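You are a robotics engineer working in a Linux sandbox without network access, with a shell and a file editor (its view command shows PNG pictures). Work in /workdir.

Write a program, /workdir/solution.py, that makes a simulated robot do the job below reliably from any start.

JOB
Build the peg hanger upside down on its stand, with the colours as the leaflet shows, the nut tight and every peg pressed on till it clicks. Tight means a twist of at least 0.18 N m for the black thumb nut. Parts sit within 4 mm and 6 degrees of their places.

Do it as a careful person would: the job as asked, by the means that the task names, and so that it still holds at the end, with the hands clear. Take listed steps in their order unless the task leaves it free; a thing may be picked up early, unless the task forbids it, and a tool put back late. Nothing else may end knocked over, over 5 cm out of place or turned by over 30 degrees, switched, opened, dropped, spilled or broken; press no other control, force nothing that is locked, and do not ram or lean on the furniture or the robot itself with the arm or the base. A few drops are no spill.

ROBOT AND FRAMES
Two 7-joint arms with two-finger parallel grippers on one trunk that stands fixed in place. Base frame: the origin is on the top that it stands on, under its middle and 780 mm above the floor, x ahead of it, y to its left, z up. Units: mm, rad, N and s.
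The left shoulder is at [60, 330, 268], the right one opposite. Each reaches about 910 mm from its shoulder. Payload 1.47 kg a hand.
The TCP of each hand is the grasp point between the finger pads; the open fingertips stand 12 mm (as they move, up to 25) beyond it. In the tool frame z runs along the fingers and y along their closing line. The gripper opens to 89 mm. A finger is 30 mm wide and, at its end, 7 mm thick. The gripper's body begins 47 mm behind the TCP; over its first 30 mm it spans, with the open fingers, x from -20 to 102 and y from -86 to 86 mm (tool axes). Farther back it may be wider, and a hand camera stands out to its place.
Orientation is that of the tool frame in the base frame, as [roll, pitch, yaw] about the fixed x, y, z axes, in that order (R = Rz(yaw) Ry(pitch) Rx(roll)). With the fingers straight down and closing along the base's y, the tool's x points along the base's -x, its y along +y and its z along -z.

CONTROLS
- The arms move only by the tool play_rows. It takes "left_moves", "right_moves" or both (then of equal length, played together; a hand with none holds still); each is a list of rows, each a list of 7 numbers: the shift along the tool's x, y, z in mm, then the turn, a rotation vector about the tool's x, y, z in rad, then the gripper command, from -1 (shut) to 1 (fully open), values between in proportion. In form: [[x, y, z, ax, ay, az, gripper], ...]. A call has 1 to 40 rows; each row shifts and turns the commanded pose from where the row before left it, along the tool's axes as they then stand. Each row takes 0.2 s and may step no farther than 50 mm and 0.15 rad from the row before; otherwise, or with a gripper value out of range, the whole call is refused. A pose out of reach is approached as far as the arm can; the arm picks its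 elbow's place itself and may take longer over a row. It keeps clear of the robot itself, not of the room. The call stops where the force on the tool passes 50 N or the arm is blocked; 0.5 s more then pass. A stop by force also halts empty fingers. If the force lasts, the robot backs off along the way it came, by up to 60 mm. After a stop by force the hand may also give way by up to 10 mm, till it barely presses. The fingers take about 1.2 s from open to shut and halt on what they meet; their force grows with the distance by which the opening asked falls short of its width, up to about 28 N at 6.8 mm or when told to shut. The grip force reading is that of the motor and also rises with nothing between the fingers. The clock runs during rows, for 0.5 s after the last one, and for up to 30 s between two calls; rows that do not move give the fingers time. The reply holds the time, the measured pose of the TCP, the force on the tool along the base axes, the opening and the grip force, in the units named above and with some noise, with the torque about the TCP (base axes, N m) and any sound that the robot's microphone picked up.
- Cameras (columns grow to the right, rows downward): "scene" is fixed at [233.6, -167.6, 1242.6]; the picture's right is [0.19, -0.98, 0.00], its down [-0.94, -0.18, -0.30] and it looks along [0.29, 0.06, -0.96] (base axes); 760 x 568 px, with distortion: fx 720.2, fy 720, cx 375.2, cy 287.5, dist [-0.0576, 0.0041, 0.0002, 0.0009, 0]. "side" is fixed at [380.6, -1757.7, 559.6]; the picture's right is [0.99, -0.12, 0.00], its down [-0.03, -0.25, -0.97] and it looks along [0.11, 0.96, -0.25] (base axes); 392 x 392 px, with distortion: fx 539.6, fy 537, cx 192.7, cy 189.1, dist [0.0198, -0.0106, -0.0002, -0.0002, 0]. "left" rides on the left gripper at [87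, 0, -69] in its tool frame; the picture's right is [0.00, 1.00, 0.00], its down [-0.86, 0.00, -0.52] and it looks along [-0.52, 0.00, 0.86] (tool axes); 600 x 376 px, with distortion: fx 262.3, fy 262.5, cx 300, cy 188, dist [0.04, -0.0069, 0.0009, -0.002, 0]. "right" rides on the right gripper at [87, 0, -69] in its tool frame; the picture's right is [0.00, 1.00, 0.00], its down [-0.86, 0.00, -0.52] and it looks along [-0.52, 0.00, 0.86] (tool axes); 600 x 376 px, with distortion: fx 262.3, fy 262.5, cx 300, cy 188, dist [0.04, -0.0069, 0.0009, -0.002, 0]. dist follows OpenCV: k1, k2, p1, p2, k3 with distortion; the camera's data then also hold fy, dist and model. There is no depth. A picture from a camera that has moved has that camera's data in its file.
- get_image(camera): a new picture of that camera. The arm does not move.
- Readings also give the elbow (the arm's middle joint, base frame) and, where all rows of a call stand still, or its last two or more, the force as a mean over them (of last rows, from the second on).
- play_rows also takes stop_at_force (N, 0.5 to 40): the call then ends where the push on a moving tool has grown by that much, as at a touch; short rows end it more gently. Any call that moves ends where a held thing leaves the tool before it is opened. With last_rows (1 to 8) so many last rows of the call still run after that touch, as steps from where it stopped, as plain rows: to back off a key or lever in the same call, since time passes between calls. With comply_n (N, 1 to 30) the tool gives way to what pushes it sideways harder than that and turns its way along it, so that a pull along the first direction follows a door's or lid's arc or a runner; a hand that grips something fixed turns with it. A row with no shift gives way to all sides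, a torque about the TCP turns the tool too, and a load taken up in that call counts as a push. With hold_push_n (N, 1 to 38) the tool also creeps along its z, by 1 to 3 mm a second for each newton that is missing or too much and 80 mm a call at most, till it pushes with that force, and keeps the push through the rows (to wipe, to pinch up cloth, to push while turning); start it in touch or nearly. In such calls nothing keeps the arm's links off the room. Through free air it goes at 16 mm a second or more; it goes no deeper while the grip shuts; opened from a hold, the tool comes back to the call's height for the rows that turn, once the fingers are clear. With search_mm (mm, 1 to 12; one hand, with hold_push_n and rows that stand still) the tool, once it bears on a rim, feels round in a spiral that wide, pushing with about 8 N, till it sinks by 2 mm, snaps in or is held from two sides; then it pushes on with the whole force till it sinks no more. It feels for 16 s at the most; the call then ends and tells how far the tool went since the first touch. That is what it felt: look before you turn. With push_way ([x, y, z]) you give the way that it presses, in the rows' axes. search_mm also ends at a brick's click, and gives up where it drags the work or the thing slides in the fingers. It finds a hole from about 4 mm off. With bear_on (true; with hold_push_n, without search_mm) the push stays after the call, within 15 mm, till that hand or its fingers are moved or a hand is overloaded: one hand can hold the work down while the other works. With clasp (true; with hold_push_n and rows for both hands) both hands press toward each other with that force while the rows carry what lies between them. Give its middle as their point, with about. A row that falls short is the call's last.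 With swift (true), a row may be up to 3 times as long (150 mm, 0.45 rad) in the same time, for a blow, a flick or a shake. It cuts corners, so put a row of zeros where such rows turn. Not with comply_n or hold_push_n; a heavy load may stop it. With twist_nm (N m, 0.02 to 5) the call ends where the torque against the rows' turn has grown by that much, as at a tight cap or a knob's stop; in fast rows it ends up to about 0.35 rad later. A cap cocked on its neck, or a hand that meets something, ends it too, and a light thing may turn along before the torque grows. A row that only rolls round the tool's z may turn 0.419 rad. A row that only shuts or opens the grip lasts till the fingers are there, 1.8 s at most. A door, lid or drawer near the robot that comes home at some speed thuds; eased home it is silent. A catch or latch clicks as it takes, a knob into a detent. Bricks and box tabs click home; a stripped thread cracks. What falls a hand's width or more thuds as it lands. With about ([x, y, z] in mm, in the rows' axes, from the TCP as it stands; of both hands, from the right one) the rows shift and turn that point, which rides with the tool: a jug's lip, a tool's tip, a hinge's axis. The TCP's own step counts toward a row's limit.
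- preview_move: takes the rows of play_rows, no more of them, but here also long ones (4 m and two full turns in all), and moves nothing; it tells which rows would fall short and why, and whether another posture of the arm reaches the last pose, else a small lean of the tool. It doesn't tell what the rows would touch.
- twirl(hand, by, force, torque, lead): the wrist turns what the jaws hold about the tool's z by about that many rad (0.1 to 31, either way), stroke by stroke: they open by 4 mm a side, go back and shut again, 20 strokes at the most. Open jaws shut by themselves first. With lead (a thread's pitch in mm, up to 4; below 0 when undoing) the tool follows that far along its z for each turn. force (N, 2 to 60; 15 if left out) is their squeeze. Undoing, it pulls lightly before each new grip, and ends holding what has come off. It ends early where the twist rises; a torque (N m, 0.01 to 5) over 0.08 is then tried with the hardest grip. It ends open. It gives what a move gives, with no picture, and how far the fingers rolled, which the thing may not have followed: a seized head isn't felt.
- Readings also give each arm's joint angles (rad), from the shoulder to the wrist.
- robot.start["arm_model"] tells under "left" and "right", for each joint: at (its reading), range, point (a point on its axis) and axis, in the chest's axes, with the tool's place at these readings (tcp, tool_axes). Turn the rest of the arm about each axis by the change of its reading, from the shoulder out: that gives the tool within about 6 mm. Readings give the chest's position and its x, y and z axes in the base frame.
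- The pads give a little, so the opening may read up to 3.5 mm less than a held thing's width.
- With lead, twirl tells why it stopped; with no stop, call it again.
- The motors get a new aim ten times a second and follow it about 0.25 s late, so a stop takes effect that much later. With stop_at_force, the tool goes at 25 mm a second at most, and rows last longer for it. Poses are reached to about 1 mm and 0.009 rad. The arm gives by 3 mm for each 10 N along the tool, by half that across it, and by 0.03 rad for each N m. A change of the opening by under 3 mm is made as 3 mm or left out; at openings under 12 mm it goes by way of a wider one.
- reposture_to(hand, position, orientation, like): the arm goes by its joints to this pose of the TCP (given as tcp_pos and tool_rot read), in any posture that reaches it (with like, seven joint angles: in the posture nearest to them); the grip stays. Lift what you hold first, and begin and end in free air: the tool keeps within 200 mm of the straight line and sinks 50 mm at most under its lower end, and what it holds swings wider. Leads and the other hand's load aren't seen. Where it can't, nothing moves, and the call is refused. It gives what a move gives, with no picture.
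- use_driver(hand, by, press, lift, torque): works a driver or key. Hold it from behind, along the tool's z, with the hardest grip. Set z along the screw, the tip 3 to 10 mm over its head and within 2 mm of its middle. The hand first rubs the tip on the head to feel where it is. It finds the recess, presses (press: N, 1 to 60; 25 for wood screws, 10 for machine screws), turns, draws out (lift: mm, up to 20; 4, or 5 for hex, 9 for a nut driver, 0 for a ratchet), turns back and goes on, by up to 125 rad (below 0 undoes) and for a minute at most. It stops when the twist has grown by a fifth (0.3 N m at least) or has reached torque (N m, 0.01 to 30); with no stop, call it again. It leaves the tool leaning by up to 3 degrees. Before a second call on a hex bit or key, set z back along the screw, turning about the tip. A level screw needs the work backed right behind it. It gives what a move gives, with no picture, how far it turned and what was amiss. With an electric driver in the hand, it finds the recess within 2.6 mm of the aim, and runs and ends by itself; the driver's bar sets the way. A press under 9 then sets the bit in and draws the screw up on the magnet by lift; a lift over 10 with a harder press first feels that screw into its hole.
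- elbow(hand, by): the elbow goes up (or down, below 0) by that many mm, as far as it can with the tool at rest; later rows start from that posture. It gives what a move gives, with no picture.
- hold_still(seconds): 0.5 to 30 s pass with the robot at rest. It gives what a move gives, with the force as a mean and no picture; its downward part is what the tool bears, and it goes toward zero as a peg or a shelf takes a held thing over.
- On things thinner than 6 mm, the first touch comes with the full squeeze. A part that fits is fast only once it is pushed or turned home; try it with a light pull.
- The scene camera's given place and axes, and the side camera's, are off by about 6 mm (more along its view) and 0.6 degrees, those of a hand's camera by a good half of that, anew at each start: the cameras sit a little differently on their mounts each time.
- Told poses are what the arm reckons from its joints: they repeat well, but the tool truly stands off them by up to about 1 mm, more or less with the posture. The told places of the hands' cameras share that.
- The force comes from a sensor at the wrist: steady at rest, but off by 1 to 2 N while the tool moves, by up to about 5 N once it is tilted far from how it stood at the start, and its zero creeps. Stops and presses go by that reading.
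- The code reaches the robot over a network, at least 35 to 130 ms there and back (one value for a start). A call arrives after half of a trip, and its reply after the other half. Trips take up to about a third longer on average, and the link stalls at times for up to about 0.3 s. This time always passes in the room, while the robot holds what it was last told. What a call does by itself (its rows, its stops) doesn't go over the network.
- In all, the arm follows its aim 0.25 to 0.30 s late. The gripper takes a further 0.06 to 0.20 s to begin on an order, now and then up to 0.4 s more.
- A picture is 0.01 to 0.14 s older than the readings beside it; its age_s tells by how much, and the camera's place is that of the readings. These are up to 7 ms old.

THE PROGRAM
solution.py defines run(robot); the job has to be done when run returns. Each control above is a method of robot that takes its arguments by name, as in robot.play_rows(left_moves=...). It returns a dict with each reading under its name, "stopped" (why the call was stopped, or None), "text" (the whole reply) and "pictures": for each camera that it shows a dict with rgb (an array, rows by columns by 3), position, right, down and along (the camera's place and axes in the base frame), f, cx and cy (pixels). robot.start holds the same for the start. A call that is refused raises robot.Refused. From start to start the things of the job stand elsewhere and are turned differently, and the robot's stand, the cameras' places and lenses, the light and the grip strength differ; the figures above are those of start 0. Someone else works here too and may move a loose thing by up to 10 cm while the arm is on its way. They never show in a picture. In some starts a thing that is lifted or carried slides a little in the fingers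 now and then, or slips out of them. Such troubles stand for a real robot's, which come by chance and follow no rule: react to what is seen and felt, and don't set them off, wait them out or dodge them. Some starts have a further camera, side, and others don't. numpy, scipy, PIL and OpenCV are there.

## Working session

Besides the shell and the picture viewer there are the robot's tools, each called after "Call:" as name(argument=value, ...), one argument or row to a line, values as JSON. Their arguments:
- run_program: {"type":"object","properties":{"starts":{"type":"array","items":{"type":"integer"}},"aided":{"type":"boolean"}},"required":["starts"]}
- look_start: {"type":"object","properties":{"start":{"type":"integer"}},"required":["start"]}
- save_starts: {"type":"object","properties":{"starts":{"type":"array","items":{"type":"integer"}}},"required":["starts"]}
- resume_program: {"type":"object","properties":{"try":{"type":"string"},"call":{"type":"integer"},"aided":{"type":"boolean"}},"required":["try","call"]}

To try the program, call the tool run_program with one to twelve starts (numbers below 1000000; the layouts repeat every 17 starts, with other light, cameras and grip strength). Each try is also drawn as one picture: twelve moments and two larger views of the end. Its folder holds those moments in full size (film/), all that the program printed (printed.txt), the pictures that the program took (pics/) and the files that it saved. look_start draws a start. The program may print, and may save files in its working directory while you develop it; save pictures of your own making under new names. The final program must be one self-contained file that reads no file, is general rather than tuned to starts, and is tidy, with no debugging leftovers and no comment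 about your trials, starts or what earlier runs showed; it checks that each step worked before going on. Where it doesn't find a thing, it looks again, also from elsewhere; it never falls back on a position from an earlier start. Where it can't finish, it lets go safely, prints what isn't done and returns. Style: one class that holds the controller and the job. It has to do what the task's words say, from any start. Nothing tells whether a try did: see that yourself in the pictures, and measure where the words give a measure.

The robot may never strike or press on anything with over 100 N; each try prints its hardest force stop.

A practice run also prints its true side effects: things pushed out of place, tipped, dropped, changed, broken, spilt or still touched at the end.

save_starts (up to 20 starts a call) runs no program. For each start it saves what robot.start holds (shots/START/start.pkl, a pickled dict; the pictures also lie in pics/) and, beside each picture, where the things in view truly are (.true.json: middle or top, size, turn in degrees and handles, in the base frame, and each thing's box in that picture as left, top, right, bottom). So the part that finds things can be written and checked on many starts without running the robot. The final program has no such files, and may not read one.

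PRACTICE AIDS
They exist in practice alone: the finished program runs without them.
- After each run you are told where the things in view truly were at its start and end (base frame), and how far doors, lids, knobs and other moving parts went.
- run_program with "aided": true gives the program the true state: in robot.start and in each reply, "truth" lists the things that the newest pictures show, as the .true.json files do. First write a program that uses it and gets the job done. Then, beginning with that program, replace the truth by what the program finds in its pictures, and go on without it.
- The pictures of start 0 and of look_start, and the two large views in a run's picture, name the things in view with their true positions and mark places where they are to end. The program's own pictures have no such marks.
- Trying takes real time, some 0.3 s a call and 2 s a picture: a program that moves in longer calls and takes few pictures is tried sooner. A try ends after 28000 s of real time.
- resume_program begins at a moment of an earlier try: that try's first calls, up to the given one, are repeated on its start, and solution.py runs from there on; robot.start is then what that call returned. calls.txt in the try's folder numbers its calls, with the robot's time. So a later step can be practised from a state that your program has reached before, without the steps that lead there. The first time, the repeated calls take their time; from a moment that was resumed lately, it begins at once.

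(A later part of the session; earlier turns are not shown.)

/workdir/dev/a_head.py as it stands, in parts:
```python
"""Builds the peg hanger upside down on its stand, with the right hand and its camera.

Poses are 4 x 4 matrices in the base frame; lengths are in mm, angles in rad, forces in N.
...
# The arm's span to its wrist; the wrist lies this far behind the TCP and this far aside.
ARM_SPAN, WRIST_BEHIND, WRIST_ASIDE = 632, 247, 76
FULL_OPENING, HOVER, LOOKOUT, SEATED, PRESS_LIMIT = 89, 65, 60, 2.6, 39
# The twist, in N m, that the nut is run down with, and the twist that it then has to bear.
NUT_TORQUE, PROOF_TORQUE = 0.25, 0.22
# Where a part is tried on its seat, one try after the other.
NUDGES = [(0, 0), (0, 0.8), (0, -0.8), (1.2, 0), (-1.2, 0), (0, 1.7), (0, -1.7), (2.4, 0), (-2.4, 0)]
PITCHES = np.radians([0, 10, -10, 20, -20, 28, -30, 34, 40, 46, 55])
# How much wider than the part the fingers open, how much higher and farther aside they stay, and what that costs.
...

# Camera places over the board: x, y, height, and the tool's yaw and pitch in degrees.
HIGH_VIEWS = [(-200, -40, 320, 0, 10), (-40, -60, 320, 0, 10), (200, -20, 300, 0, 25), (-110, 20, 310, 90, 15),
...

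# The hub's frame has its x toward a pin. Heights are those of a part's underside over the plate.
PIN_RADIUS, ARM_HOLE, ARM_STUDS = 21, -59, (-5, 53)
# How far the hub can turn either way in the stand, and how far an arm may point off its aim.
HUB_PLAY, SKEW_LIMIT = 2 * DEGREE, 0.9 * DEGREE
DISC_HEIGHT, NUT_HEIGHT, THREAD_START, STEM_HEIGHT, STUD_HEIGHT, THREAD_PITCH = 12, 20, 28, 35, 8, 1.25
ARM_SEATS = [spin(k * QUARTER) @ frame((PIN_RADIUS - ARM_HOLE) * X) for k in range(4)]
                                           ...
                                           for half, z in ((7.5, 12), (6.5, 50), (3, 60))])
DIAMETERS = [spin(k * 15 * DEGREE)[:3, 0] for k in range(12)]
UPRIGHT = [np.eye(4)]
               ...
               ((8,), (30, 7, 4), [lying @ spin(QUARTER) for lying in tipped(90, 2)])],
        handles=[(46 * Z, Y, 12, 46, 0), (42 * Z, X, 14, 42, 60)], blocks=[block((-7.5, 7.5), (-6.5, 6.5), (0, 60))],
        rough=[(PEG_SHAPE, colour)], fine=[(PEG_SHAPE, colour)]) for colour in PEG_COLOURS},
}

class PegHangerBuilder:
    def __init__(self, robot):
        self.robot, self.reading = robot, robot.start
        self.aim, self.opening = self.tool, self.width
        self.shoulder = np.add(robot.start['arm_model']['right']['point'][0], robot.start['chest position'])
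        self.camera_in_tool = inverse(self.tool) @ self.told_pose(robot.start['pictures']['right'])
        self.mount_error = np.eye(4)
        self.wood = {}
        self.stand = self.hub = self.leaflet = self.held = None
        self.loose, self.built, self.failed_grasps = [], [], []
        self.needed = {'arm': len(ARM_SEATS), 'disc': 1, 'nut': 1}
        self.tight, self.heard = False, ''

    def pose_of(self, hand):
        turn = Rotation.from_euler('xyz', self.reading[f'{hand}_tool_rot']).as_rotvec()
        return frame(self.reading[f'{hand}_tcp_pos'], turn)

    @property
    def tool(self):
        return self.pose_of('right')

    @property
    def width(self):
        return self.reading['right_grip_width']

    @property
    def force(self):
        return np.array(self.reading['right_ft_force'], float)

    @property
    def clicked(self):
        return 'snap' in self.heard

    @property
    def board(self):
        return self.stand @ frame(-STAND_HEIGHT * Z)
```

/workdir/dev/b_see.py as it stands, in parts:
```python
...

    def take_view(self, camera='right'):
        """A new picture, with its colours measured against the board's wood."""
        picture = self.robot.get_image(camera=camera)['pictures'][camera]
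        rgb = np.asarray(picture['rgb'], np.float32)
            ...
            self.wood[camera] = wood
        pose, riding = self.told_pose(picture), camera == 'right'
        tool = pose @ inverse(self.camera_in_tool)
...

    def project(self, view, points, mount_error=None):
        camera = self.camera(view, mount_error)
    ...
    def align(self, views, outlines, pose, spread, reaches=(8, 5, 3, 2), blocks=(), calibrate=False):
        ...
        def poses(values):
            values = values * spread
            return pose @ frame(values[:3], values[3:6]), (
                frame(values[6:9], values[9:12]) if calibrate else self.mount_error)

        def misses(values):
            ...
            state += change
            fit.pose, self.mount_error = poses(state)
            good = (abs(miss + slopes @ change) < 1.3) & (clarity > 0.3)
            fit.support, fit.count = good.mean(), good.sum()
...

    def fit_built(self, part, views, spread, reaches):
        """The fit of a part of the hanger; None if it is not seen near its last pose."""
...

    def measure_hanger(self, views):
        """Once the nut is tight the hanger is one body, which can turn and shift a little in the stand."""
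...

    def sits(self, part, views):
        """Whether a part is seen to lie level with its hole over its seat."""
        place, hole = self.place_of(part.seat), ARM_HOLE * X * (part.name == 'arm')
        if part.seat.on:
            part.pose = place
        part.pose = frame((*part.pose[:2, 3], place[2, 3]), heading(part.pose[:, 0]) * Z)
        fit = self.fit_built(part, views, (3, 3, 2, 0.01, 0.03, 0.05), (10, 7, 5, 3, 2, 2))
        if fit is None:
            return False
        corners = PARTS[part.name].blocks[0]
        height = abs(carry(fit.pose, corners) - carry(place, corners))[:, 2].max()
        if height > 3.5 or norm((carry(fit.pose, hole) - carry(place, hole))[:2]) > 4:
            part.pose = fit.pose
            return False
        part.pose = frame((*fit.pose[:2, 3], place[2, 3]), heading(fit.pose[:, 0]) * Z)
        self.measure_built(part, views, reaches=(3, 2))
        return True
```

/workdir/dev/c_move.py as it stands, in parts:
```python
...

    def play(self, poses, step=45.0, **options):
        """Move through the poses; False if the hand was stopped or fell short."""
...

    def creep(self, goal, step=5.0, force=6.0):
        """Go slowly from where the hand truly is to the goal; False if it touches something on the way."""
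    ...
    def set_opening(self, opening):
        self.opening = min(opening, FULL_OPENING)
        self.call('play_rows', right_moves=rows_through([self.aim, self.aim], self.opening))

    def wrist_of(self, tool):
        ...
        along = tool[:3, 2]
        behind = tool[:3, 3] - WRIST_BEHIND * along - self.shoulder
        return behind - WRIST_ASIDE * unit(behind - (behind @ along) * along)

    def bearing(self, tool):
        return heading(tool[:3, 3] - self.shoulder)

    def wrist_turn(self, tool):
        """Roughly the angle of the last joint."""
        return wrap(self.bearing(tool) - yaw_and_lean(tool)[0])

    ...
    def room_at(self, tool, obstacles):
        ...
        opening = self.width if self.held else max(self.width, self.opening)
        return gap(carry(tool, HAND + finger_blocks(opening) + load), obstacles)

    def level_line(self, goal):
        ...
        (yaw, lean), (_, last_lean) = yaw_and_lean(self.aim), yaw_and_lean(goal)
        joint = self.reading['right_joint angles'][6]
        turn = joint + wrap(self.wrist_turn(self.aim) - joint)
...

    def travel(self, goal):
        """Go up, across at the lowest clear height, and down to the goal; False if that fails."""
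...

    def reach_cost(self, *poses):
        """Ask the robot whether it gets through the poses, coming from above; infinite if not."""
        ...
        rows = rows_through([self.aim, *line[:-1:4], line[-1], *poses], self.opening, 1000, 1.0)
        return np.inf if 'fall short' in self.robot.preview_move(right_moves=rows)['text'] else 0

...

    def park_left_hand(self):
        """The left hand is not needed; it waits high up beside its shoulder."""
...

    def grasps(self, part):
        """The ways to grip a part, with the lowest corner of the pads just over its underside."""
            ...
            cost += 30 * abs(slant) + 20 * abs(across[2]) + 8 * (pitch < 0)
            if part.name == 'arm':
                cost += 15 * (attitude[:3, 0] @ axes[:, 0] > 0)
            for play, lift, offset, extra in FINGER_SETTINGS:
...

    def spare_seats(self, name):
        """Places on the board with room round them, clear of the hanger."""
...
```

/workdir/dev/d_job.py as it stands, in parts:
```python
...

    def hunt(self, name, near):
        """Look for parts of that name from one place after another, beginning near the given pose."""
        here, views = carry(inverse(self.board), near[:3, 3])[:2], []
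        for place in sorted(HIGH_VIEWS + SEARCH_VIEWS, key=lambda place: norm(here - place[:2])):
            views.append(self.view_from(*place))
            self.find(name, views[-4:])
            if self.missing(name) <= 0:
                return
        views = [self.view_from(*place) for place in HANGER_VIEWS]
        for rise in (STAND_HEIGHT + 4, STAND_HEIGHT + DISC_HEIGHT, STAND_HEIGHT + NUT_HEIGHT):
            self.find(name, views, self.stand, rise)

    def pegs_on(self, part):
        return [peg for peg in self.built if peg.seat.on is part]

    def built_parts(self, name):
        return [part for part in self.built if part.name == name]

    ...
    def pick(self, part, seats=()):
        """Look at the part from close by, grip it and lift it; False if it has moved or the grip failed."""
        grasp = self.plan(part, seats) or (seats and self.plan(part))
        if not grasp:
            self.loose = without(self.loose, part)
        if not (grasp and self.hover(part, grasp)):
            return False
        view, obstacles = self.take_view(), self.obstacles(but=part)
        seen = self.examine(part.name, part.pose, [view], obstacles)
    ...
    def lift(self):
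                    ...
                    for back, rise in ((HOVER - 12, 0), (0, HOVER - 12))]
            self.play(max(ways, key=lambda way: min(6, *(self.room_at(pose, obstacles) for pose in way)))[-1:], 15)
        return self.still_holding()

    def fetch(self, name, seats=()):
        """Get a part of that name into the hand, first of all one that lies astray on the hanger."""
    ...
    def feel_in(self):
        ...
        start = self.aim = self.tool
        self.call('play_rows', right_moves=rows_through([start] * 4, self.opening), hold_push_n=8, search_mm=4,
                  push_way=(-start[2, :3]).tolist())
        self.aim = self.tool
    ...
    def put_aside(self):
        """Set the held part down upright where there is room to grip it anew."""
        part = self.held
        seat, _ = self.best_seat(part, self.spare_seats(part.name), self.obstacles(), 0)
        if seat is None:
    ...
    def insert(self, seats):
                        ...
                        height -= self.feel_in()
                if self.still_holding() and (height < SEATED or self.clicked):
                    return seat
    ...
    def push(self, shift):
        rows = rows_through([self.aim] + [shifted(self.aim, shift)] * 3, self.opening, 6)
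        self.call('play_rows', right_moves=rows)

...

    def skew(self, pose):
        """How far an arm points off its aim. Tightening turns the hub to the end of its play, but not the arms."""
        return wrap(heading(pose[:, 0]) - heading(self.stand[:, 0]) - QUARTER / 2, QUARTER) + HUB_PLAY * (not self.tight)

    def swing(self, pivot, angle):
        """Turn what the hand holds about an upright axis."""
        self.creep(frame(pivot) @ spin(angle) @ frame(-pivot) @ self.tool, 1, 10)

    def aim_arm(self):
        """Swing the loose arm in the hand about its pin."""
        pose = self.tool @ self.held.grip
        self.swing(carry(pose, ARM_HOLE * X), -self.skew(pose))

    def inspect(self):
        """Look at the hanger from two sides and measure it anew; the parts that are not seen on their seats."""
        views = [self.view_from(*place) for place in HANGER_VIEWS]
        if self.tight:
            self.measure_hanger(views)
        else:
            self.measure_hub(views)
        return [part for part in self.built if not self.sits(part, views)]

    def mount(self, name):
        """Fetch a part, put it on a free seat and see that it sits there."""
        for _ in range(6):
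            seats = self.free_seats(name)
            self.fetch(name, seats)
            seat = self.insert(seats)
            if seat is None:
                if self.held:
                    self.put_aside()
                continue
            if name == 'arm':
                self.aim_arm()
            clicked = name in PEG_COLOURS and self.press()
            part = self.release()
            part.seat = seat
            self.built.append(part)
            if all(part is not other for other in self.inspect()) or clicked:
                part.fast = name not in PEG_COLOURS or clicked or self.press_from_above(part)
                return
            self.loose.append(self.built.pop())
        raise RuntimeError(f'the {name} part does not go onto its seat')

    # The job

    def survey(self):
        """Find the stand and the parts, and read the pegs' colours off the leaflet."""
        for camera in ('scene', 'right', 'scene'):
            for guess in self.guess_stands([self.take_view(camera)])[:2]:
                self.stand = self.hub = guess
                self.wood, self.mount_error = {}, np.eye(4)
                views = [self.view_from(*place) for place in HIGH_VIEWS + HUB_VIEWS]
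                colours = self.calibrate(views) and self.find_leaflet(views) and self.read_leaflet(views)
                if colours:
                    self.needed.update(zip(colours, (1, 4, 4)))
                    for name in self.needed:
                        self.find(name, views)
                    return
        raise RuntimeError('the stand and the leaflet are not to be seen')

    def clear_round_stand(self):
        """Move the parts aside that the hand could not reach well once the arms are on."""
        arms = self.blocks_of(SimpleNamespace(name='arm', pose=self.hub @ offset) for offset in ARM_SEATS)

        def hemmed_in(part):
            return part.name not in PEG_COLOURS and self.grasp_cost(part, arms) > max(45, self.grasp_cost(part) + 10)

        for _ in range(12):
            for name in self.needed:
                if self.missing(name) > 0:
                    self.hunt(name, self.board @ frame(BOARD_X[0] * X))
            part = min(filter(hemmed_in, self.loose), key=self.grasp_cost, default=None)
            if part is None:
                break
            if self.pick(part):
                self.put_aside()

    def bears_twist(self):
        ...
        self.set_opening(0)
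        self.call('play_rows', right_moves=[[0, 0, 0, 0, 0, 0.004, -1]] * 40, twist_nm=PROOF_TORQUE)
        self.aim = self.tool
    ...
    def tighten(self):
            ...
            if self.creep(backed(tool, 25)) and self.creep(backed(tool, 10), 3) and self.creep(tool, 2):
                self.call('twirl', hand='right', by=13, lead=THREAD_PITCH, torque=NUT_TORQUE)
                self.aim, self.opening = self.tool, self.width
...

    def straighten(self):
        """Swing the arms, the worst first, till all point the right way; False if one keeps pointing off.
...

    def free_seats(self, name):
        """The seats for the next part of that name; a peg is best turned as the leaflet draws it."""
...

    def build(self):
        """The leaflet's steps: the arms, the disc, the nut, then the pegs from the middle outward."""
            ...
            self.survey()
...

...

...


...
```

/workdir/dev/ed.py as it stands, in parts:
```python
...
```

View /workdir/pics/c6_a.png

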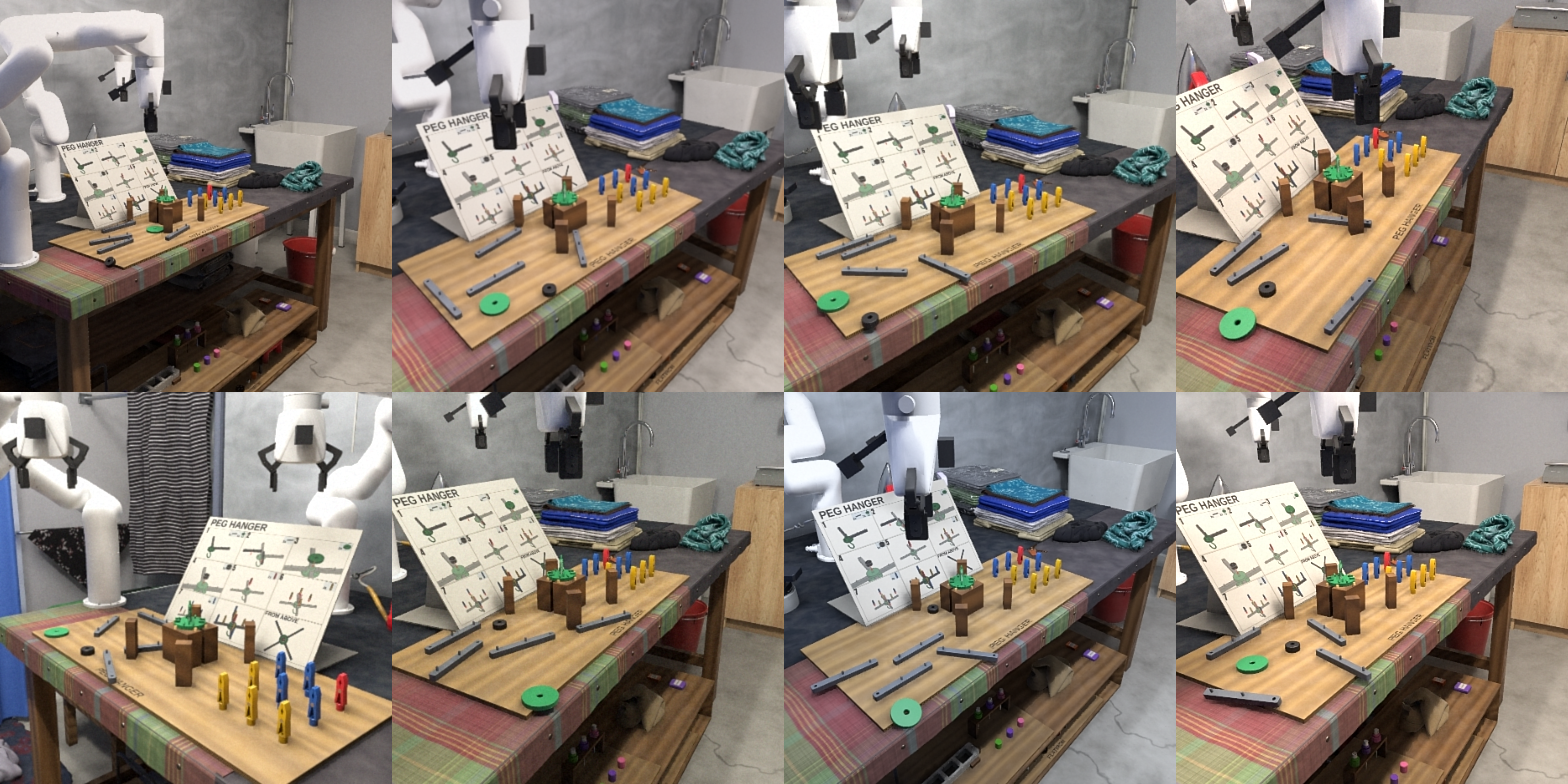

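```bash
cd /workdir/dev; sed -n '/> mount nut call 175/,/> straighten/p' ../runs/023_start0/trace.txt | cut -c1-250 | grep -v "sits\|measure_" | awk '/preview/{n++; if(n%6!=1) next} {print}' | head -50; python - <<'E'
from rl import *
R=Run('023_start0')
for c in range(174,198):
    n,k,d=R.L[c-1]
    if n!='get_image': print(c,np.round(d['right_joint angles'],2),np.round(d['right_elbow']))
E
```

```text
> mount nut call 175
 > fetch nut [24] call 175
  > pick nutP(321.7 -391.7 9.5 y167.6 t37.4)s0.74 [24] call 175
   = plan nutP(321.7 -391.7 9.5 y167.6 t37.4)s0.74 -> grasp(c22 o42 T(-1.0 -0.3 31.0 y-165.0 p-34 r-0))  pic 40 0.2s
     #176 play_ t386 [309.2, -419.5, 149.0] F [0.5, 0.7, 0.2] w 41.9 j7 -1.02 
     #177 play_ t387 [309.5, -419.4, 95.8] F [0.3, 0.5, 0.1] w 41.9 j7 -1.04 
   = travel T(311.5 -419.5 97.3 y14.1 p0 r16) -> True  pic 40 0.0s
   = examine nut -> nutP(320.9 -393.6 9.6 y167.9 t41.2)s0.79 TRUE [318.0, -397.0, 13.0] y-108.0 t38 d[ 0.2 -0.5 -1.5] pic 41 0.0s
   = examine nut -> nutP(319.8 -393.4 7.2 y168.6 t39.7)s0.63 TRUE [318.0, -397.0, 13.0] y-108.0 t38 d[ 1.2 -0.8  0.8] pic 41 0.2s
  < pick -> False  pic 41 0.4s
  > pick nutP(319.8 -393.4 7.2 y168.6 t39.7)s0.74 [24] call 178
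   = plan nutP(319.8 -393.4 7.2 y168.6 t39.7)s0.74 -> grasp(c11 o42 T(-2.2 -3.8 30.1 y-120.0 p16 r-0))  pic 41 0.2s
     #179 play_ t391 [269.7, -442.8, 148.8] F [0.6, 0.8, 0.2] w 41.9 j7 -2.58 
     #180 play_ t393 [270.1, -441.9, 68.1] F [0.4, 0.3, 0.0] w 41.9 j7 -2.95 
   = travel T(271.5 -443.0 70.0 y57.3 p55 r-9) -> True  pic 41 0.0s
   = examine nut -> nutP(316.3 -396.9 -0.4 y176.6 t0.0)s0.66 TRUE [318.0, -397.0, 13.0] y-108.0 t38 d[ 1.7 -0.1  6.9] pic 42 0.0s
   = examine nut -> nutP(319.9 -393.3 7.5 y168.8 t39.4)s0.68 TRUE [318.0, -397.0, 13.0] y-108.0 t38 d[ 1.1 -0.9  0.5] pic 42 0.2s
     #182 play_ t394 [277.4, -436.6, 66.0] F [0.2, 0.6, 0.0] w 41.9 j7 -2.95 
     #183 play_ t397 [297.9, -414.7, 43.1] F [0.5, 0.8, 0.2] w 41.9 j7 -3.05 
     #184 play_ t399 [307.3, -403.7, 33.8] F [0.4, 0.6, 0.4] w 41.9 j7 -3.06 
     #185 play_ t400 [307.8, -403.6, 33.8] F [0.6, 0.8, 0.4] w 27.2 j7 -3.06 
     #187 play_ t402 [307.7, -403.4, 45.4] F [0.5, 0.8, -0.1] w 27.2 j7 -3.03 
     #188 play_ t404 [278.2, -435.0, 76.1] F [0.6, 0.7, -0.1] w 27.2 j7 -2.96 
  < pick -> True  pic 43 0.5s
 < fetch -> None  pic 43 1.0s
 > insert [24] call 188
    preview:  row 2, 3, 4, 5, 6, 7 (row 2: the arm would meet the robot's body; short by 69.0 mm and 0.244 rad; another posture of the 
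    #189 play_ t406 [312.9, -367.0, 150.0] F [0.3, 0.7, 0.0] w 27.2 j7 -2.49 right hand out of reach, approached as far as the arm can: row 6 (row 6: the arm would meet the robot's body; short by 34.0 mm and 0.07 rad)
    #190 play_ t407 [312.9, -367.0, 150.0] F [0.3, 0.6, 0.0] w 27.2 j7 -2.49 right hand out of reach, approached as far as the arm can: row 3 (row 3: the arm would meet the robot's body; short by 37.0 mm and 0.07 rad)
    #191 play_ t409 [313.0, -367.0, 150.0] F [0.3, 0.7, -0.1] w 27.2 j7 -2.49 right hand out of reach, approached as far as the arm can: row 3 (row 3: the arm would meet the robot's body; short by 37.0 mm and 0.07 rad)
  = travel T(478.4 -43.5 230.0 y31.0 p16 r-0) -> False  pic 43 0.0s
    preview:  row 2, 3, 4, 5, 6 (row 2: the arm would meet the robot's body; short by 121.0 mm and 0.349 rad; another posture of the ar
    #192 play_ t411 [331.5, -330.7, 158.8] F [0.5, 0.6, 0.0] w 27.2 j7 -2.14 right hand out of reach, approached as far as the arm can: row 4 (row 4: the arm would meet the robot's body; short by 32.0 mm and 0.052 rad)
    #193 play_ t412 [331.7, -331.0, 158.9] F [0.5, 0.7, -0.2] w 27.2 j7 -2.14 right hand out of reach, approached as far as the arm can: row 3 (row 3: the arm would meet the robot's body; short by 37.0 mm and 0.052 rad)
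    #194 play_ t414 [331.7, -331.0, 158.9] F [0.3, 0.6, -0.1] w 27.2 j7 -2.14 right hand out of reach, approached as far as the arm can: row 3 (row 3: the arm would meet the robot's body; short by 37.0 mm and 0.052 rad)
  = travel T(480.3 -46.0 230.0 y46.0 p16 r-0) -> False  pic 43 0.0s
    #195 play_ t415 [331.7, -331.0, 158.9] F [0.5, 0.6, -0.1] w 27.2 j7 -2.14 right hand out of reach, approached as far as the arm can: row 3 (row 3: the arm would meet the robot's body; short by 37.0 mm and 0.087 rad)
    #196 play_ t417 [331.7, -331.0, 158.9] F [0.6, 0.6, 0.0] w 27.2 j7 -2.14 right hand out of reach, approached as far as the arm can: row 3 (row 3: the arm would meet the robot's body; short by 37.0 mm and 0.087 rad)
    #197 play_ t418 [331.7, -331.0, 158.9] F [0.5, 0.6, 0.0] w 27.2 j7 -2.14 right hand out of reach, approached as far as the arm can: row 3 (row 3: the arm would meet the robot's body; short by 37.0 mm and 0.087 rad)
  = travel T(477.1 -40.7 230.0 y16.0 p16 r-0) -> False  pic 43 0.0s
    preview:  row 2, 3, 4, 5, 6 (row 2: the arm would meet the robot's body; short by 110.0 mm and 0.401 rad; another posture of the ar
    #198 play_ t421 [483.3, -46.8, 230.1] F [0.5, 0.7, 0.3] w 27.2 j7 -1.12 
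  = travel T(482.8 -47.8 230.0 y61.0 p16 r-0) -> True  pic 43 0.0s
    #200 play_ t425 [488.4, -34.5, 176.2] F [0.4, 0.5, 0.0] w 27.2 j7 -1.16 
    #201 play_ t426 [489.4, -34.0, 171.3] F [0.3, 0.4, 0.1] w 27.2 j7 -1.17 
    #202 play_ t428 [488.9, -34.0, 166.5] F [0.3, 0.5, -0.1] w 27.2 j7 -1.17 
    #203 play_ t429 [490.1, -33.7, 163.7] F [0.4, 0.6, 0.3] w 27.2 j7 -1.18 
    #204 play_ t433 [490.3, -33.9, 152.1] F [0.5, 1.0, 0.6] w 27.2 j7 -1.19 stopped in row 16 (right hand): touch
  = lower P(487.1 -37.9 116.9 y-179.0 t0.0) -> 4.74  pic 44 0.0s
    #205 play_ t450 [494.4, -32.3, 145.9] F [-12.9, -5.9, 11.8] w 25.9 j7 -1.10 the right tool went since the first touch: [3.6, 1.6, -0.4]
174 [-0.26  0.42  1.01  1.73 -0.38  1.2   0.07] [ 212. -325.  524.]
176 [-0.89 -0.49  0.37  2.69  0.4   1.16 -1.02] [  15. -244.  550.]
177 [-0.87 -0.35  0.4   2.76  0.42  0.95 -1.04] [  40. -274.  560.]
179 [-0.7  -0.44 -0.57  2.86  0.66  1.23 -2.58] [ -25. -296.  551.]
180 [-0.56 -0.05 -0.65  2.84  0.92  1.13 -2.95] [  65. -371.  563.]
182 [-0.54 -0.05 -0.63  2.84  0.95  1.11 -2.95] [  68. -371.  563.]
183 [-0.46  0.05 -0.56  2.86  1.16  1.07 -3.05] [ 100. -381.  559.]
184 [-1.57  0.1   0.6   2.86  1.2   0.97 -3.06] [  90. -401.  555.]
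185 [-1.57  0.1   0.6   2.86  1.2   0.97 -3.06] [  90. -401.  555.]
187 [-1.57  0.02  0.6   2.88  1.19  1.02 -3.03] [  90. -380.  560.]
188 [-1.65 -0.1   0.49  2.85  0.99  1.19 -2.96] [  83. -348.  564.]
189 [-1.41 -0.91  0.58  3.04  1.23  1.53 -2.49] [  56. -123.  482.]
190 [-1.41 -0.92  0.58  3.04  1.24  1.53 -2.49] [  56. -123.  482.]
191 [-1.41 -0.92  0.58  3.04  1.24  1.53 -2.49] [  56. -123.  482.]
192 [-0.84 -0.97  0.34  3.1   1.19  1.18 -2.14] [ -70. -160.  474.]
193 [-0.84 -0.97  0.34  3.1   1.19  1.18 -2.14] [ -70. -159.  474.]
194 [-0.84 -0.97  0.34  3.1   1.19  1.18 -2.14] [ -70. -159.  474.]
195 [-0.84 -0.97  0.34  3.1   1.19  1.18 -2.14] [ -70. -159.  474.]
196 [-0.84 -0.97  0.34  3.1   1.19  1.18 -2.14] [ -70. -159.  474.]
197 [-0.84 -0.97  0.34  3.1   1.19  1.18 -2.14] [ -70. -159.  474.]
```

```bash
cd /workdir/dev; for f in a_head b_see c_move d_job z_debug; do cp $f.py ${f}_v4.py; done; python - <<'E'
from ed import *
f='a_head.py'
sub(f,"Builds the peg hanger upside down on its stand, with the right hand and its camera.\n","Builds the peg hanger upside down on its stand, with one hand and its camera at a time.\n")
sub(f,'''ARM_SPAN, WRIST_BEHIND, WRIST_ASIDE = 632, 247, 76
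''','''ARM_SPAN, WRIST_BEHIND, WRIST_ASIDE = 632, 247, 76
# The arm's two links, and the forearm's housing, whose axis rises over the line from the wrist to the elbow.
UPPER_ARM, LOWER_ARM, FOREARM_KINK = 298, 351, 12.7 * DEGREE
FOREARM = drum_blocks(80, (-20, 190))
# Where a hand waits, counted from its shoulder with y outward.
REST = np.array([300, 250, 140])
''')
between(f,"# Camera places over the board","# The hub's frame has",'''# Camera places: x, y, height, and the tool's yaw and pitch in degrees. Those round the stand have their x
# pointing away from the shoulder.
BOARD_VIEWS = [(-200, -40, 320, 0, 10), (200, -20, 300, 0, 25), (-330, -60, 320, -150, 0)]
STAND_VIEWS = [(-40, -60, 320, 0, 10), (-110, 20, 310, 90, 15), (60, -90, 310, -90, 15), (-70, -20, 205, -140, 0),
               (0, -70, 205, -90, 0), (10, -50, 205, 0, 0), (-30, 0, 240, 0, 30), (-10, 70, 205, 90, 0)]
HANGER_VIEWS = [(0, -110, 280, -90, 0), (0, 110, 280, 90, 0), (110, 0, 280, 0, 0), (-70, 0, 300, 0, 35)]
# The spots that a lost part is looked for from, and the yaws and pitches that the tool may take there.
SEARCH_SPOTS = [(x, y, 0) for x in (-360, -180, 0, 180, 360) for y in (-150, 50)]
SEARCH_HEIGHT, SEARCH_ATTITUDES = 270, [(0, 25), (0, 35), (90, 20), (-90, 20), (0, 10)]

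''')
sub(f,'''# How far the hub can turn either way in the stand, and how far an arm may point off its aim.
HUB_PLAY, SKEW_LIMIT = 2 * DEGREE, 0.9 * DEGREE
''','''# How far the hub can turn either way in the stand, and how far off the middle it may lie.
HUB_PLAY, SHIFT_LIMIT = 2 * DEGREE, 1.2
# How far an arm's outer stud may lie off its aim before the nut is tightened, and in the end.
LOOSE_LIMIT, FINAL_LIMIT = 2.1, 2.7
''')
sub(f,"DIAMETERS = [","PEG_PIN = block((-3, 3), (-3, 3), (0, 8))\nDIAMETERS = [")
sub(f,'''        handles=[(46 * Z, Y, 12, 46, 0), (42 * Z, X, 14, 42, 60)], blocks=[block((-7.5, 7.5), (-6.5, 6.5), (0, 60))],
''','''        handles=[(46 * Z, Y, 12, 46, 0), (42 * Z, X, 14, 42, 60), (30 * Z, Z, 60, 9, 90)],
        blocks=[block((-7.5, 7.5), (-6.5, 6.5), (0, 60))],
''')
between(f,"class PegHangerBuilder","    @property\n    def clicked",'''class PegHangerBuilder:
    def __init__(self, robot):
        self.robot, self.reading = robot, robot.start
        self.left, self.right = self.new_hand('left', 1), self.new_hand('right', -1)
        self.hand = self.left
        self.aim, self.opening = self.tool, self.width
        self.wood = {}
        self.stand = self.hub = self.leaflet = self.held = None
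        self.loose, self.built, self.pins, self.failed_grasps = [], [], [], []
        self.needed = {'arm': len(ARM_SEATS), 'disc': 1, 'nut': 1}
        self.tight, self.straight, self.heard = False, False, ''

    def new_hand(self, name, side):
        """What is known of a hand. Its offset makes the poses that it tells agree with the other hand's."""
        start = self.robot.start
        hand = SimpleNamespace(name=name, side=side, offset=np.eye(4), mount_error=np.eye(4),
                               shoulder=np.add(start['arm_model'][name]['point'][0], start['chest position']))
        hand.camera = inverse(self.pose_of(hand)) @ self.told_pose(start['pictures'][name])
        return hand

    def pose_of(self, hand):
        turn = Rotation.from_euler('xyz', self.reading[f'{hand.name}_tool_rot']).as_rotvec()
        return hand.offset @ frame(self.reading[f'{hand.name}_tcp_pos'], turn)

    def read(self, name):
        return self.reading[f'{self.hand.name}_{name}']

    @property
    def tool(self):
        return self.pose_of(self.hand)

    @property
    def width(self):
        return self.read('grip_width')

    @property
    def force(self):
        return np.array(self.read('ft_force'), float)

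''')

f='b_see.py'
sub(f,'''    def take_view(self, camera='right'):
        """A new picture, with its colours measured against the board's wood."""
''','''    def take_view(self, overhead=False):
        """A new picture by the working hand or the scene camera, with its colours measured against the wood."""
        camera = 'scene' if overhead else self.hand.name
''')
between(f,"        pose, riding = self.told_pose","    def project",'''        view = SimpleNamespace(
            pose=self.told_pose(picture), hand=None, fingers=[], rgb=rgb, tone=tone - self.wood[camera],
            focus=np.array([picture['f'], picture.get('fy', picture['f'])]),
            centre=np.array([picture['cx'], picture['cy']]), lens=picture.get('dist', (0, 0, 0, 0)))
        if not overhead:
            view.hand, view.pose = self.hand, self.hand.offset @ view.pose
            view.tool = view.pose @ inverse(self.hand.camera)
            view.fingers = list(carry(view.tool, finger_blocks(self.width)))
        return view

    @staticmethod
    def camera(view, mount_error=None):
        if view.hand is None:
            return view.pose
        return view.pose @ (view.hand.mount_error if mount_error is None else mount_error)

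''')
sub(f,'''            return pose @ frame(values[:3], values[3:6]), (
                frame(values[6:9], values[9:12]) if calibrate else self.mount_error)
''','''            return pose @ frame(values[:3], values[3:6]), frame(values[6:9], values[9:12]) if calibrate else None
''')
sub(f,'''            fit.pose, self.mount_error = poses(state)
''','''            fit.pose, mount = poses(state)
            if calibrate:
                self.hand.mount_error = mount
''')
between(f,"    def fit_built","    def measure_hanger",'''    def fit_built(self, part, guess, views, spread, reaches):
        """The fit of a part of the hanger; None if it is not seen near the guess."""
        blocks = self.blocks_of(without(self.built, part)) + list(carry(self.hub, HUB[-1:])) + self.load_blocks()
        fit = self.align(views, PARTS[part.name].fine, guess, spread, reaches, blocks)
        return fit if fit.support > 0.5 and fit.count > 14 else None

    def measure_built(self, part, views, spread=(1.5, 1.5, 0.3, 0, 0, 0.02), reaches=(6, 4, 3, 2, 2)):
        """Follow a part of the hanger, which may have shifted a little, with the pegs that it bears."""
        fit = self.fit_built(part, part.pose, views, spread, reaches)
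        if fit:
            part.pose = fit.pose
            for peg in self.pegs_on(part):
                peg.pose = self.place_of(peg.seat)
        return bool(fit)

''')
between(f,"    def sits",None,'''    def sits(self, part, views):
        """Whether a part is seen to lie level with its hole over its seat."""
        place, hole = self.place_of(part.seat), frame(ARM_HOLE * X * (part.name == 'arm'))
        guess = place @ hole @ spin(heading(part.pose[:, 0]) - heading(place[:, 0])) @ inverse(hole)
        fit = self.fit_built(part, guess, views, (3, 3, 2, 0.01, 0.03, 0.05), (10, 7, 5, 3, 2, 2))
        if fit is None:
            return False
        corners = PARTS[part.name].blocks[0]
        height = abs(carry(fit.pose, corners) - carry(place, corners))[:, 2].max()
        if height > 3.5 or norm((fit.pose @ hole - place @ hole)[:2, 3]) > 4:
            part.pose = fit.pose
            return False
        part.pose = frame((*fit.pose[:2, 3], place[2, 3]), heading(fit.pose[:, 0]) * Z)
        self.measure_built(part, views, reaches=(3, 2))
        return True
''')

f='c_move.py'
between(f,"    def play(self","    def creep",'''    def moves(self, rows):
        return {f'{self.hand.name}_moves': rows}

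    def play(self, poses, step=45.0, **options):
        """Move through the poses; False if the hand was stopped or fell short, or the arm touched something."""
        rows = rows_through([self.aim, *poses, poses[-1]], self.opening, step)
        for first in range(0, len(rows), 40):
            self.call('play_rows', **self.moves(rows[first:first + 40]), **options)
            hindered = self.reading['stopped'] or 'leant on' in self.reading['text']
            if hindered or 'out of reach' in self.reading['text']:
                break
        miss = apart(self.tool, poses[-1]) + 100 * norm(turn_of(inverse(self.tool) @ poses[-1]))
        arrived = miss < 6 and not hindered
        self.aim = poses[-1] if arrived else self.tool
        return arrived

''')
sub(f,"self.call('play_rows', right_moves=rows_through([self.aim, self.aim], self.opening))","self.call('play_rows', **self.moves(rows_through([self.aim, self.aim], self.opening)))")
sub(f,"WRIST_BEHIND * along - self.shoulder","WRIST_BEHIND * along - self.hand.shoulder")
sub(f,'''    def bearing(self, tool):
        return heading(tool[:3, 3] - self.shoulder)

    def wrist_turn(self, tool):
        """Roughly the angle of the last joint."""
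''','''    def limbs_at(self, tool, fingers):
        """The boxes of the hand and of the forearm, with the elbow up."""
        wrist = self.wrist_of(tool)
        span = norm(wrist)
        corner = np.arccos(np.clip((span ** 2 + LOWER_ARM ** 2 - UPPER_ARM ** 2) / (2 * span * LOWER_ARM), -1, 1))
        slope = corner + FOREARM_KINK - np.arcsin(wrist[2] / span)
        forearm = frame(self.hand.shoulder + wrist, heading(wrist) * Z) @ frame(turn=(slope - QUARTER) * Y)
        return np.concatenate([carry(tool, HAND + fingers), carry(forearm, FOREARM)])

    def bearing(self, tool):
        return heading(tool[:3, 3] - self.hand.shoulder)

    def wrist_turn(self, tool):
        """Roughly the angle of the last joint, counted as on the right arm."""
''')
sub(f,"return gap(carry(tool, HAND + finger_blocks(opening) + load), obstacles)","return gap(self.limbs_at(tool, finger_blocks(opening) + load), obstacles)")
sub(f,"joint = self.reading['right_joint angles'][6]","joint = -self.hand.side * self.read('joint angles')[6]")
between(f,"    def travel","    def reach_cost",'''    def cross(self, goal):
        """Go up and across, at the lowest clear height, to over the goal."""
        obstacles, line = self.obstacles(), self.level_line(goal)

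        def tightness(route):
            return max(22 - min(self.room_at(pose, obstacles) for pose in route.poses), 0)

        routes = [SimpleNamespace(cost=height / 100, poses=[self.raised(pose, height) for pose in line])
                  for height in (150, 185, 220, 255, 290, 340)]
        route, _ = cheapest(routes, tightness)
        return self.play(route.poses[:1] + route.poses)

    def ease_arm(self):
        """Hold the tool upright at an easy distance from the shoulder."""
        way = (self.aim[:3, 3] - self.hand.shoulder) * (1, 1, 0)
        place = self.aim[:3, 3] + unit(way) * np.clip(norm(way), 380, 600) - way
        self.cross(shifted(pointing_down(yaw_and_lean(self.aim)[0]), place))

    def travel(self, goal):
        """Go up, across and down to the goal; False if that fails or the load is lost."""
        loaded = bool(self.held)
        for attempt in range(3):
            if attempt:
                self.ease_arm()
            if self.cross(goal) and (apart(self.aim, goal) < 0.1 or self.play([goal], 30)):
                return True
            if loaded and not self.still_holding():
                break
        return False

''')
sub(f,"self.robot.preview_move(right_moves=rows)","self.robot.preview_move(**self.moves(rows))")
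between(f,"    def park_left_hand","    def grasps",'''    def park(self):
        """Take the working hand to where it waits, high up beside its shoulder."""
        place = frame(self.hand.shoulder + REST * (1, self.hand.side, 1))
        self.opening = FULL_OPENING
        if not self.travel(place @ pointing_down(self.bearing(place))):
            raise RuntimeError(f'the {self.hand.name} hand does not get out of the way')

    def use(self, hand):
        if hand is not self.hand:
            self.park()
            self.hand = hand
            self.aim, self.opening = self.tool, self.width

    def hands_for(self, pose):
        """Both hands, the nearer one first; the working hand keeps its turn where that matters little."""
        return sorted((self.left, self.right),
                      key=lambda hand: norm(pose[:3, 3] - hand.shoulder) - 80 * (hand is self.hand))

    def facing(self, pose):
        """The frame on the board under a pose, with its x pointing away from the shoulder."""
        return frame((*pose[:2, 3], self.board[2, 3]), self.bearing(pose) * Z)

    def viewpoint(self, ground, x, y, height, yaw, pitch):
        """The tool with the camera at that place over the ground, or higher where there is no room."""
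        tool = pointing_down(yaw * DEGREE, pitch * DEGREE * Y)
        tool = ground @ shifted(tool, (x, y, height) - carry(tool, self.hand.camera[:3, 3]))
        while gap(self.limbs_at(tool, finger_blocks(FULL_OPENING)), self.obstacles()) < 15:
            tool = shifted(tool, 15 * Z)
        return tool

    def view_from(self, tool):
        self.opening = FULL_OPENING
        self.travel(tool)
        return self.take_view()

    def views_over(self, ground, places):
        return [self.view_from(self.viewpoint(ground, *place)) for place in places]

    def view_down_on(self, spot):
        """A view from straight over a spot; None if the hand does not get there."""
        options = [SimpleNamespace(cost=index, tool=self.viewpoint(self.facing(spot), 0, 0, SEARCH_HEIGHT, *attitude))
                   for index, attitude in enumerate(SEARCH_ATTITUDES)]
        best, _ = cheapest(options, lambda option: self.strain(option.tool, [], self.obstacles()),
                           lambda option: self.reach_cost(option.tool))
        return best and self.view_from(best.tool)

    # Planning

    def obstacles(self, but=None):
        if self.stand is None:
            return []
        return self.fixed_blocks(but) + self.blocks_of(without(self.loose, but)) + self.pins

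    def strain(self, tool, fingers, obstacles):
        """How awkward a pose is for the room, the reach and the wrist; infinite where it cannot be taken."""
        span, turn = norm(self.wrist_of(tool)), abs(self.wrist_turn(tool))
        limbs = self.limbs_at(tool, fingers)
        if span > ARM_SPAN - 5 or turn > 2.9 or gap(limbs, carry(self.board, GROUND)) < 0.7:
            return np.inf
        way_in = [carry(backed(tool, HOVER, rise), HAND + fingers) for rise in (0, 50)]
        room = gap(np.concatenate([limbs, *way_in]), obstacles)
        return np.inf if room < 0.5 else 60 * ramp(room, 3, 0.5) + 30 * (
            ramp(room, 14, 2) + ramp(span, ARM_SPAN - 45, ARM_SPAN) + ramp(span, 230, 130) + ramp(turn, 2.2, 2.9))

''')
sub(f,'''            if part.name == 'arm':
                cost += 15''','''            cannot_stand_it_up = attitude[:3, 2] @ axes[:, 2] > -0.55
            cost += 120 * cannot_stand_it_up
            if part.name == 'arm':
                cost += 15''')
between(f,"    def spare_seats",None,'''    def spare_seats(self, part):
        """Places on the board with room round them, clear of the hanger.

        A part that was picked up lying may also be laid down again, best with its top toward the shoulder.
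        """
        blocks, obstacles, seats = PARTS[part.name].blocks, self.obstacles(), []
        attitudes = [np.eye(4)] + [part.pose] * int(part.pose[2, 2] < 0.5)
        turns = 4 if part.name == 'arm' else 8
        for x, y, turn, attitude in itertools.product(range(-320, 321, 32), range(-150, 61, 30), range(turns), attitudes):
            if np.hypot(x, y) < 170:
                continue
            turned = self.board @ spin(2 * np.pi * turn / turns) @ attitude
            place = self.rested(part.name, turned, carry(self.board, (x, y, 0)))
            corners = carry(inverse(self.board) @ place, blocks[0])[:, :2]
            if (norm(corners, axis=1).min() < 170 or abs(corners[:, 0]).max() > BOARD_X[1] - 15
                    or corners[:, 1].min() < BOARD_Y[0] + 15):
                continue
            room, way = gap(carry(place, blocks), obstacles), place[:3, 3] - self.hand.shoulder
            cost = 100 - 2 * room + apart(place, self.tool) / 20 + 60 * ramp(norm(way[:2]), 600, 750)
            if attitude is part.pose:
                cost += 300 + 100 * place[:2, 2] @ unit(way[:2])
            if room > 12:
                seats.append(SimpleNamespace(cost=cost, on=SimpleNamespace(pose=place), offset=np.eye(4)))
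        return seats
''')

f='d_job.py'
between(f,"    def hunt","    def pegs_on",'''    def hunt(self, name, near):
        """Look for parts of that name from one spot after another, beginning near the given pose."""
        spots, views = [near] + [self.board @ frame(spot) for spot in SEARCH_SPOTS], []
        for hand in self.hands_for(near):
            self.use(hand)
            for spot in sorted(spots, key=lambda spot: apart(spot, near)):
                view = self.view_down_on(spot)
                if view:
                    spots, views = without(spots, spot), views[-3:] + [view]
                    self.find(name, views)
                if self.missing(name) <= 0:
                    return
        views = self.views_over(self.facing(self.stand), HANGER_VIEWS)
        for rise in (STAND_HEIGHT + 4, STAND_HEIGHT + DISC_HEIGHT, STAND_HEIGHT + NUT_HEIGHT):
            self.find(name, views, self.stand, rise)

''')
sub(f,'''        grasp = self.plan(part, seats) or (seats and self.plan(part))
        if not grasp:
            self.loose = without(self.loose, part)
        if not (grasp and self.hover(part, grasp)):
            return False
''','''        for hand in self.hands_for(part.pose):
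            self.use(hand)
            grasp = self.plan(part, seats) or (seats and self.plan(part))
            if grasp:
                break
        else:
            self.loose = without(self.loose, part)
            return False
        if not self.hover(part, grasp):
            return False
''')
sub(f,'''            self.play(max(ways, key=lambda way: min(6, *(self.room_at(pose, obstacles) for pose in way)))[-1:], 15)
''','''            self.play(max(ways, key=lambda way: min(6, *(self.room_at(pose, obstacles) for pose in way)))[-1:], 15)
        if self.still_holding() and norm(self.wrist_of(self.aim)[:2]) < 180:
            self.ease_arm()
''')
sub(f,'''        self.call('play_rows', right_moves=rows_through([start] * 4, self.opening), hold_push_n=8, search_mm=4,
''','''        self.call('play_rows', **self.moves(rows_through([start] * 4, self.opening)), hold_push_n=8, search_mm=4,
''')
sub(f,'''"""Set the held part down upright where''','''"""Set the held part down where''')
sub(f,"self.spare_seats(part.name)","self.spare_seats(part)")
sub(f,"self.call('play_rows', right_moves=rows)","self.call('play_rows', **self.moves(rows))")
between(f,"    def skew","    def swing",'''    def skew(self, pose):
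        """How far an arm points off its aim. Tightening turns the hub to the end of its play, but not the arms."""
        off_diagonal = wrap(heading(pose[:, 0]) - heading(self.stand[:, 0]) - QUARTER / 2, QUARTER)
        return off_diagonal if self.tight else off_diagonal + HUB_PLAY

    def hub_shift(self):
        """How far the hanger lies off the stand's middle, once it is one body."""
        return (self.hub - self.stand)[:3, 3] * (1, 1, 0) * self.tight

    def stray(self, arm):
        """How far the outer stud of an arm lies off its aim."""
        radius = PIN_RADIUS - ARM_HOLE + ARM_STUDS[1]
        return norm(self.hub_shift() + radius * self.skew(arm.pose) * arm.pose[:3, 1])

''')
between(f,"    def inspect","    # The job",'''    def inspect(self):
        """Look at the hanger from two sides, in doubt from four, measure it anew and note what sits on its seat."""
        views = []
        for places in (HANGER_VIEWS[:2], HANGER_VIEWS[2:]):
            views += self.views_over(self.facing(self.stand), places)
            if self.tight:
                self.measure_hanger(views)
            else:
                self.measure_hub(views)
            for part in self.built:
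                part.seated = self.sits(part, views)
            if all(part.seated for part in self.built):
                return
        if self.built_parts('disc') and not any(arm.seated for arm in self.built_parts('arm')):
            raise RuntimeError('the hanger has left its place on the stand')

    def mount(self, name):
        """Fetch a part, put it on a free seat and see that it sits there."""
        for _ in range(8):
            seats = self.free_seats(name)
            self.fetch(name, seats)
            seat = self.insert(seats)
            if seat is None:
                if self.held:
                    self.put_aside()
                continue
            if name == 'arm':
                self.aim_arm()
            clicked = name in PEG_COLOURS and self.press()
            part = self.release()
            part.seat = seat
            self.built.append(part)
            self.inspect()
            if part.seated or clicked:
                part.fast = name not in PEG_COLOURS or clicked or self.press_from_above(part)
                return
            self.loose.append(self.built.pop())
        raise RuntimeError(f'the {name} part does not go onto its seat')

''')
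sub(f,"if self.still_holding() and (height < SEATED or self.clicked):","if self.still_holding() and (-5 < height < SEATED or self.clicked):")
between(f,"    def survey","    def clear_round_stand",'''    def survey(self):
        """Find the stand and the parts, and read the pegs' colours off the leaflet."""
        self.use(self.right)
        for overhead in (True, False, True):
            for guess in self.guess_stands([self.take_view(overhead)])[:2]:
                self.stand = self.hub = guess
                self.wood, self.hand.mount_error = {}, np.eye(4)
                views = self.views_over(self.board, BOARD_VIEWS) + self.views_over(self.facing(guess), STAND_VIEWS)
                colours = self.calibrate(views) and self.find_leaflet(views) and self.read_leaflet(views)
                if colours:
                    self.needed.update(zip(colours, (1, 4, 4)))
                    for name in self.needed:
                        self.find(name, views)
                    self.pins = [carry(part.pose, PEG_PIN) for part in self.loose if part.name in PEG_COLOURS]
                    return
        raise RuntimeError('the stand and the leaflet are not to be seen')

    def match_hands(self):
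        """Calibrate the left hand's camera too, and make that hand find the stand where the right one does."""
        self.use(self.left)
        stand, hub = self.stand, self.hub
        for _ in range(2):
            confirmed = self.calibrate(self.views_over(self.facing(stand), STAND_VIEWS))
            seen, self.stand, self.hub = self.stand, stand, hub
            if confirmed:
                self.hand.offset = stand @ inverse(seen)
                self.aim = self.hand.offset @ self.aim
                self.use(self.right)
                return
        raise RuntimeError('the left hand does not see the stand')

''')
sub(f,"self.call('play_rows', right_moves=[[0, 0, 0, 0, 0, 0.004, -1]] * 40, twist_nm=PROOF_TORQUE)","self.call('play_rows', **self.moves([[0, 0, 0, 0, 0, 0.004, -1]] * 40), twist_nm=PROOF_TORQUE)")
sub(f,"hand='right'","hand=self.hand.name")
between(f,"    def straighten","    def free_seats",'''    def straighten(self, limit):
        """Swing the arms, the worst first, till all their outer studs are within the limit; False if that fails.

        A clamped arm takes the hanger along. It is led by its outer peg to the end of the hub's play,
        where it lines up with the hub, and from there back to the middle. The middle peg centres the hanger.
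        """
        for _ in range(10):
            arm = max(self.built_parts('arm'), key=self.stray)
            if self.stray(arm) < limit:
                return True
            skew, shift = self.skew(arm.pose), self.hub_shift()
            bearer = self.built_parts('nut')[0] if norm(shift) > SHIFT_LIMIT else arm
            handle = [bearer, *self.pegs_on(bearer)][-1]
            grasp = self.plan(handle)
            if grasp and self.hover(handle, grasp) and self.close_on(handle, grasp):
                if bearer is not arm:
                    self.creep(shifted(self.tool, -shift), 1, 10)
                elif self.tight:
                    for angle in (-skew - np.sign(skew) * HUB_PLAY, np.sign(skew) * HUB_PLAY):
                        self.swing(self.hub[:3, 3], angle)
                else:
                    self.aim_arm()
                self.release()
            self.inspect()
        return False

''')
between(f,"    def build",None,'''    def build(self):
        """The leaflet's steps: the arms, the disc, the nut, then the pegs from the middle outward."""
        if self.leaflet is None:
            self.survey()
            self.match_hands()
        for name in self.needed:
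            while self.unbuilt(name):
                if name == 'arm':
                    self.clear_round_stand()
                self.mount(name)
            if name == 'nut' and not self.tight:
                self.straighten(LOOSE_LIMIT)
                self.tighten()
        self.straight = self.straighten(FINAL_LIMIT)

    def withdraw(self):
        """Set down what the hand still holds and take the hand well clear."""
        if self.still_holding():
            try:
                self.put_aside()
            except RuntimeError:
                self.lower(self.rested(self.held.name, self.tool @ self.held.grip, self.tool[:3, 3]), 0)
                self.release()
        self.park()

    def not_done(self):
        items = [f'{self.unbuilt(name)} x {name} not mounted' for name in self.needed if self.unbuilt(name)]
        items += [f'{part.name} part not seen on its seat' for part in self.built if not part.seated]
        items += [f'{part.name} peg not clicked on' for part in self.built if not part.fast]
        return items + ['nut not tight'] * (not self.tight) + ['arms not lined up'] * (not self.straight)

    def run(self):
        for step in (self.build, self.withdraw):
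            try:
                step()
            except Exception as trouble:
                print(f'Stopped: {trouble}.')
        print(f'Not done: {", ".join(self.not_done())}.' if self.not_done() else 'The peg hanger is built.')


def run(robot):
    PegHangerBuilder(robot).run()
''')
sub(f,'''            part.seat = seat
''','''            part.seat, part.seated, part.fast = seat, False, clicked or name not in PEG_COLOURS
''')
sub(f,"part.fast = name not in PEG_COLOURS or clicked or self.press_from_above(part)","part.fast = part.fast or self.press_from_above(part)")
E
grep -n "right\|self.shoulder\|mount_error\|HIGH_VIEWS\|HUB_VIEWS\|SEARCH_VIEWS\|SKEW_LIMIT\|camera_in_tool" a_head.py b_see.py c_move.py d_job.py | grep -v "upright\|bright" | cut -c1-170
```

```text
a_head.py:305:        self.left, self.right = self.new_hand('left', 1), self.new_hand('right', -1)
a_head.py:317:        hand = SimpleNamespace(name=name, side=side, offset=np.eye(4), mount_error=np.eye(4),
b_see.py:6:        left, _, right = np.linalg.svd(np.array([picture[axis] for axis in ('right', 'down', 'along')]).T)
b_see.py:7:        pose[:3, :3] = left @ right
b_see.py:34:    def camera(view, mount_error=None):
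b_see.py:37:        return view.pose @ (view.hand.mount_error if mount_error is None else mount_error)
b_see.py:39:    def project(self, view, points, mount_error=None):
b_see.py:40:        camera = self.camera(view, mount_error)
b_see.py:153:            body, mount_error = poses(values)
b_see.py:155:                ((self.project(view, carry(body, points), mount_error) - found) * normals).sum(1)
b_see.py:178:                self.hand.mount_error = mount
c_move.py:52:        """Roughly the angle of the last joint, counted as on the right arm."""
c_move.py:134:        return sorted((self.left, self.right),
d_job.py:271:        self.use(self.right)
d_job.py:275:                self.wood, self.hand.mount_error = {}, np.eye(4)
d_job.py:287:        """Calibrate the left hand's camera too, and make that hand find the stand where the right one does."""
d_job.py:296:                self.use(self.right)
```

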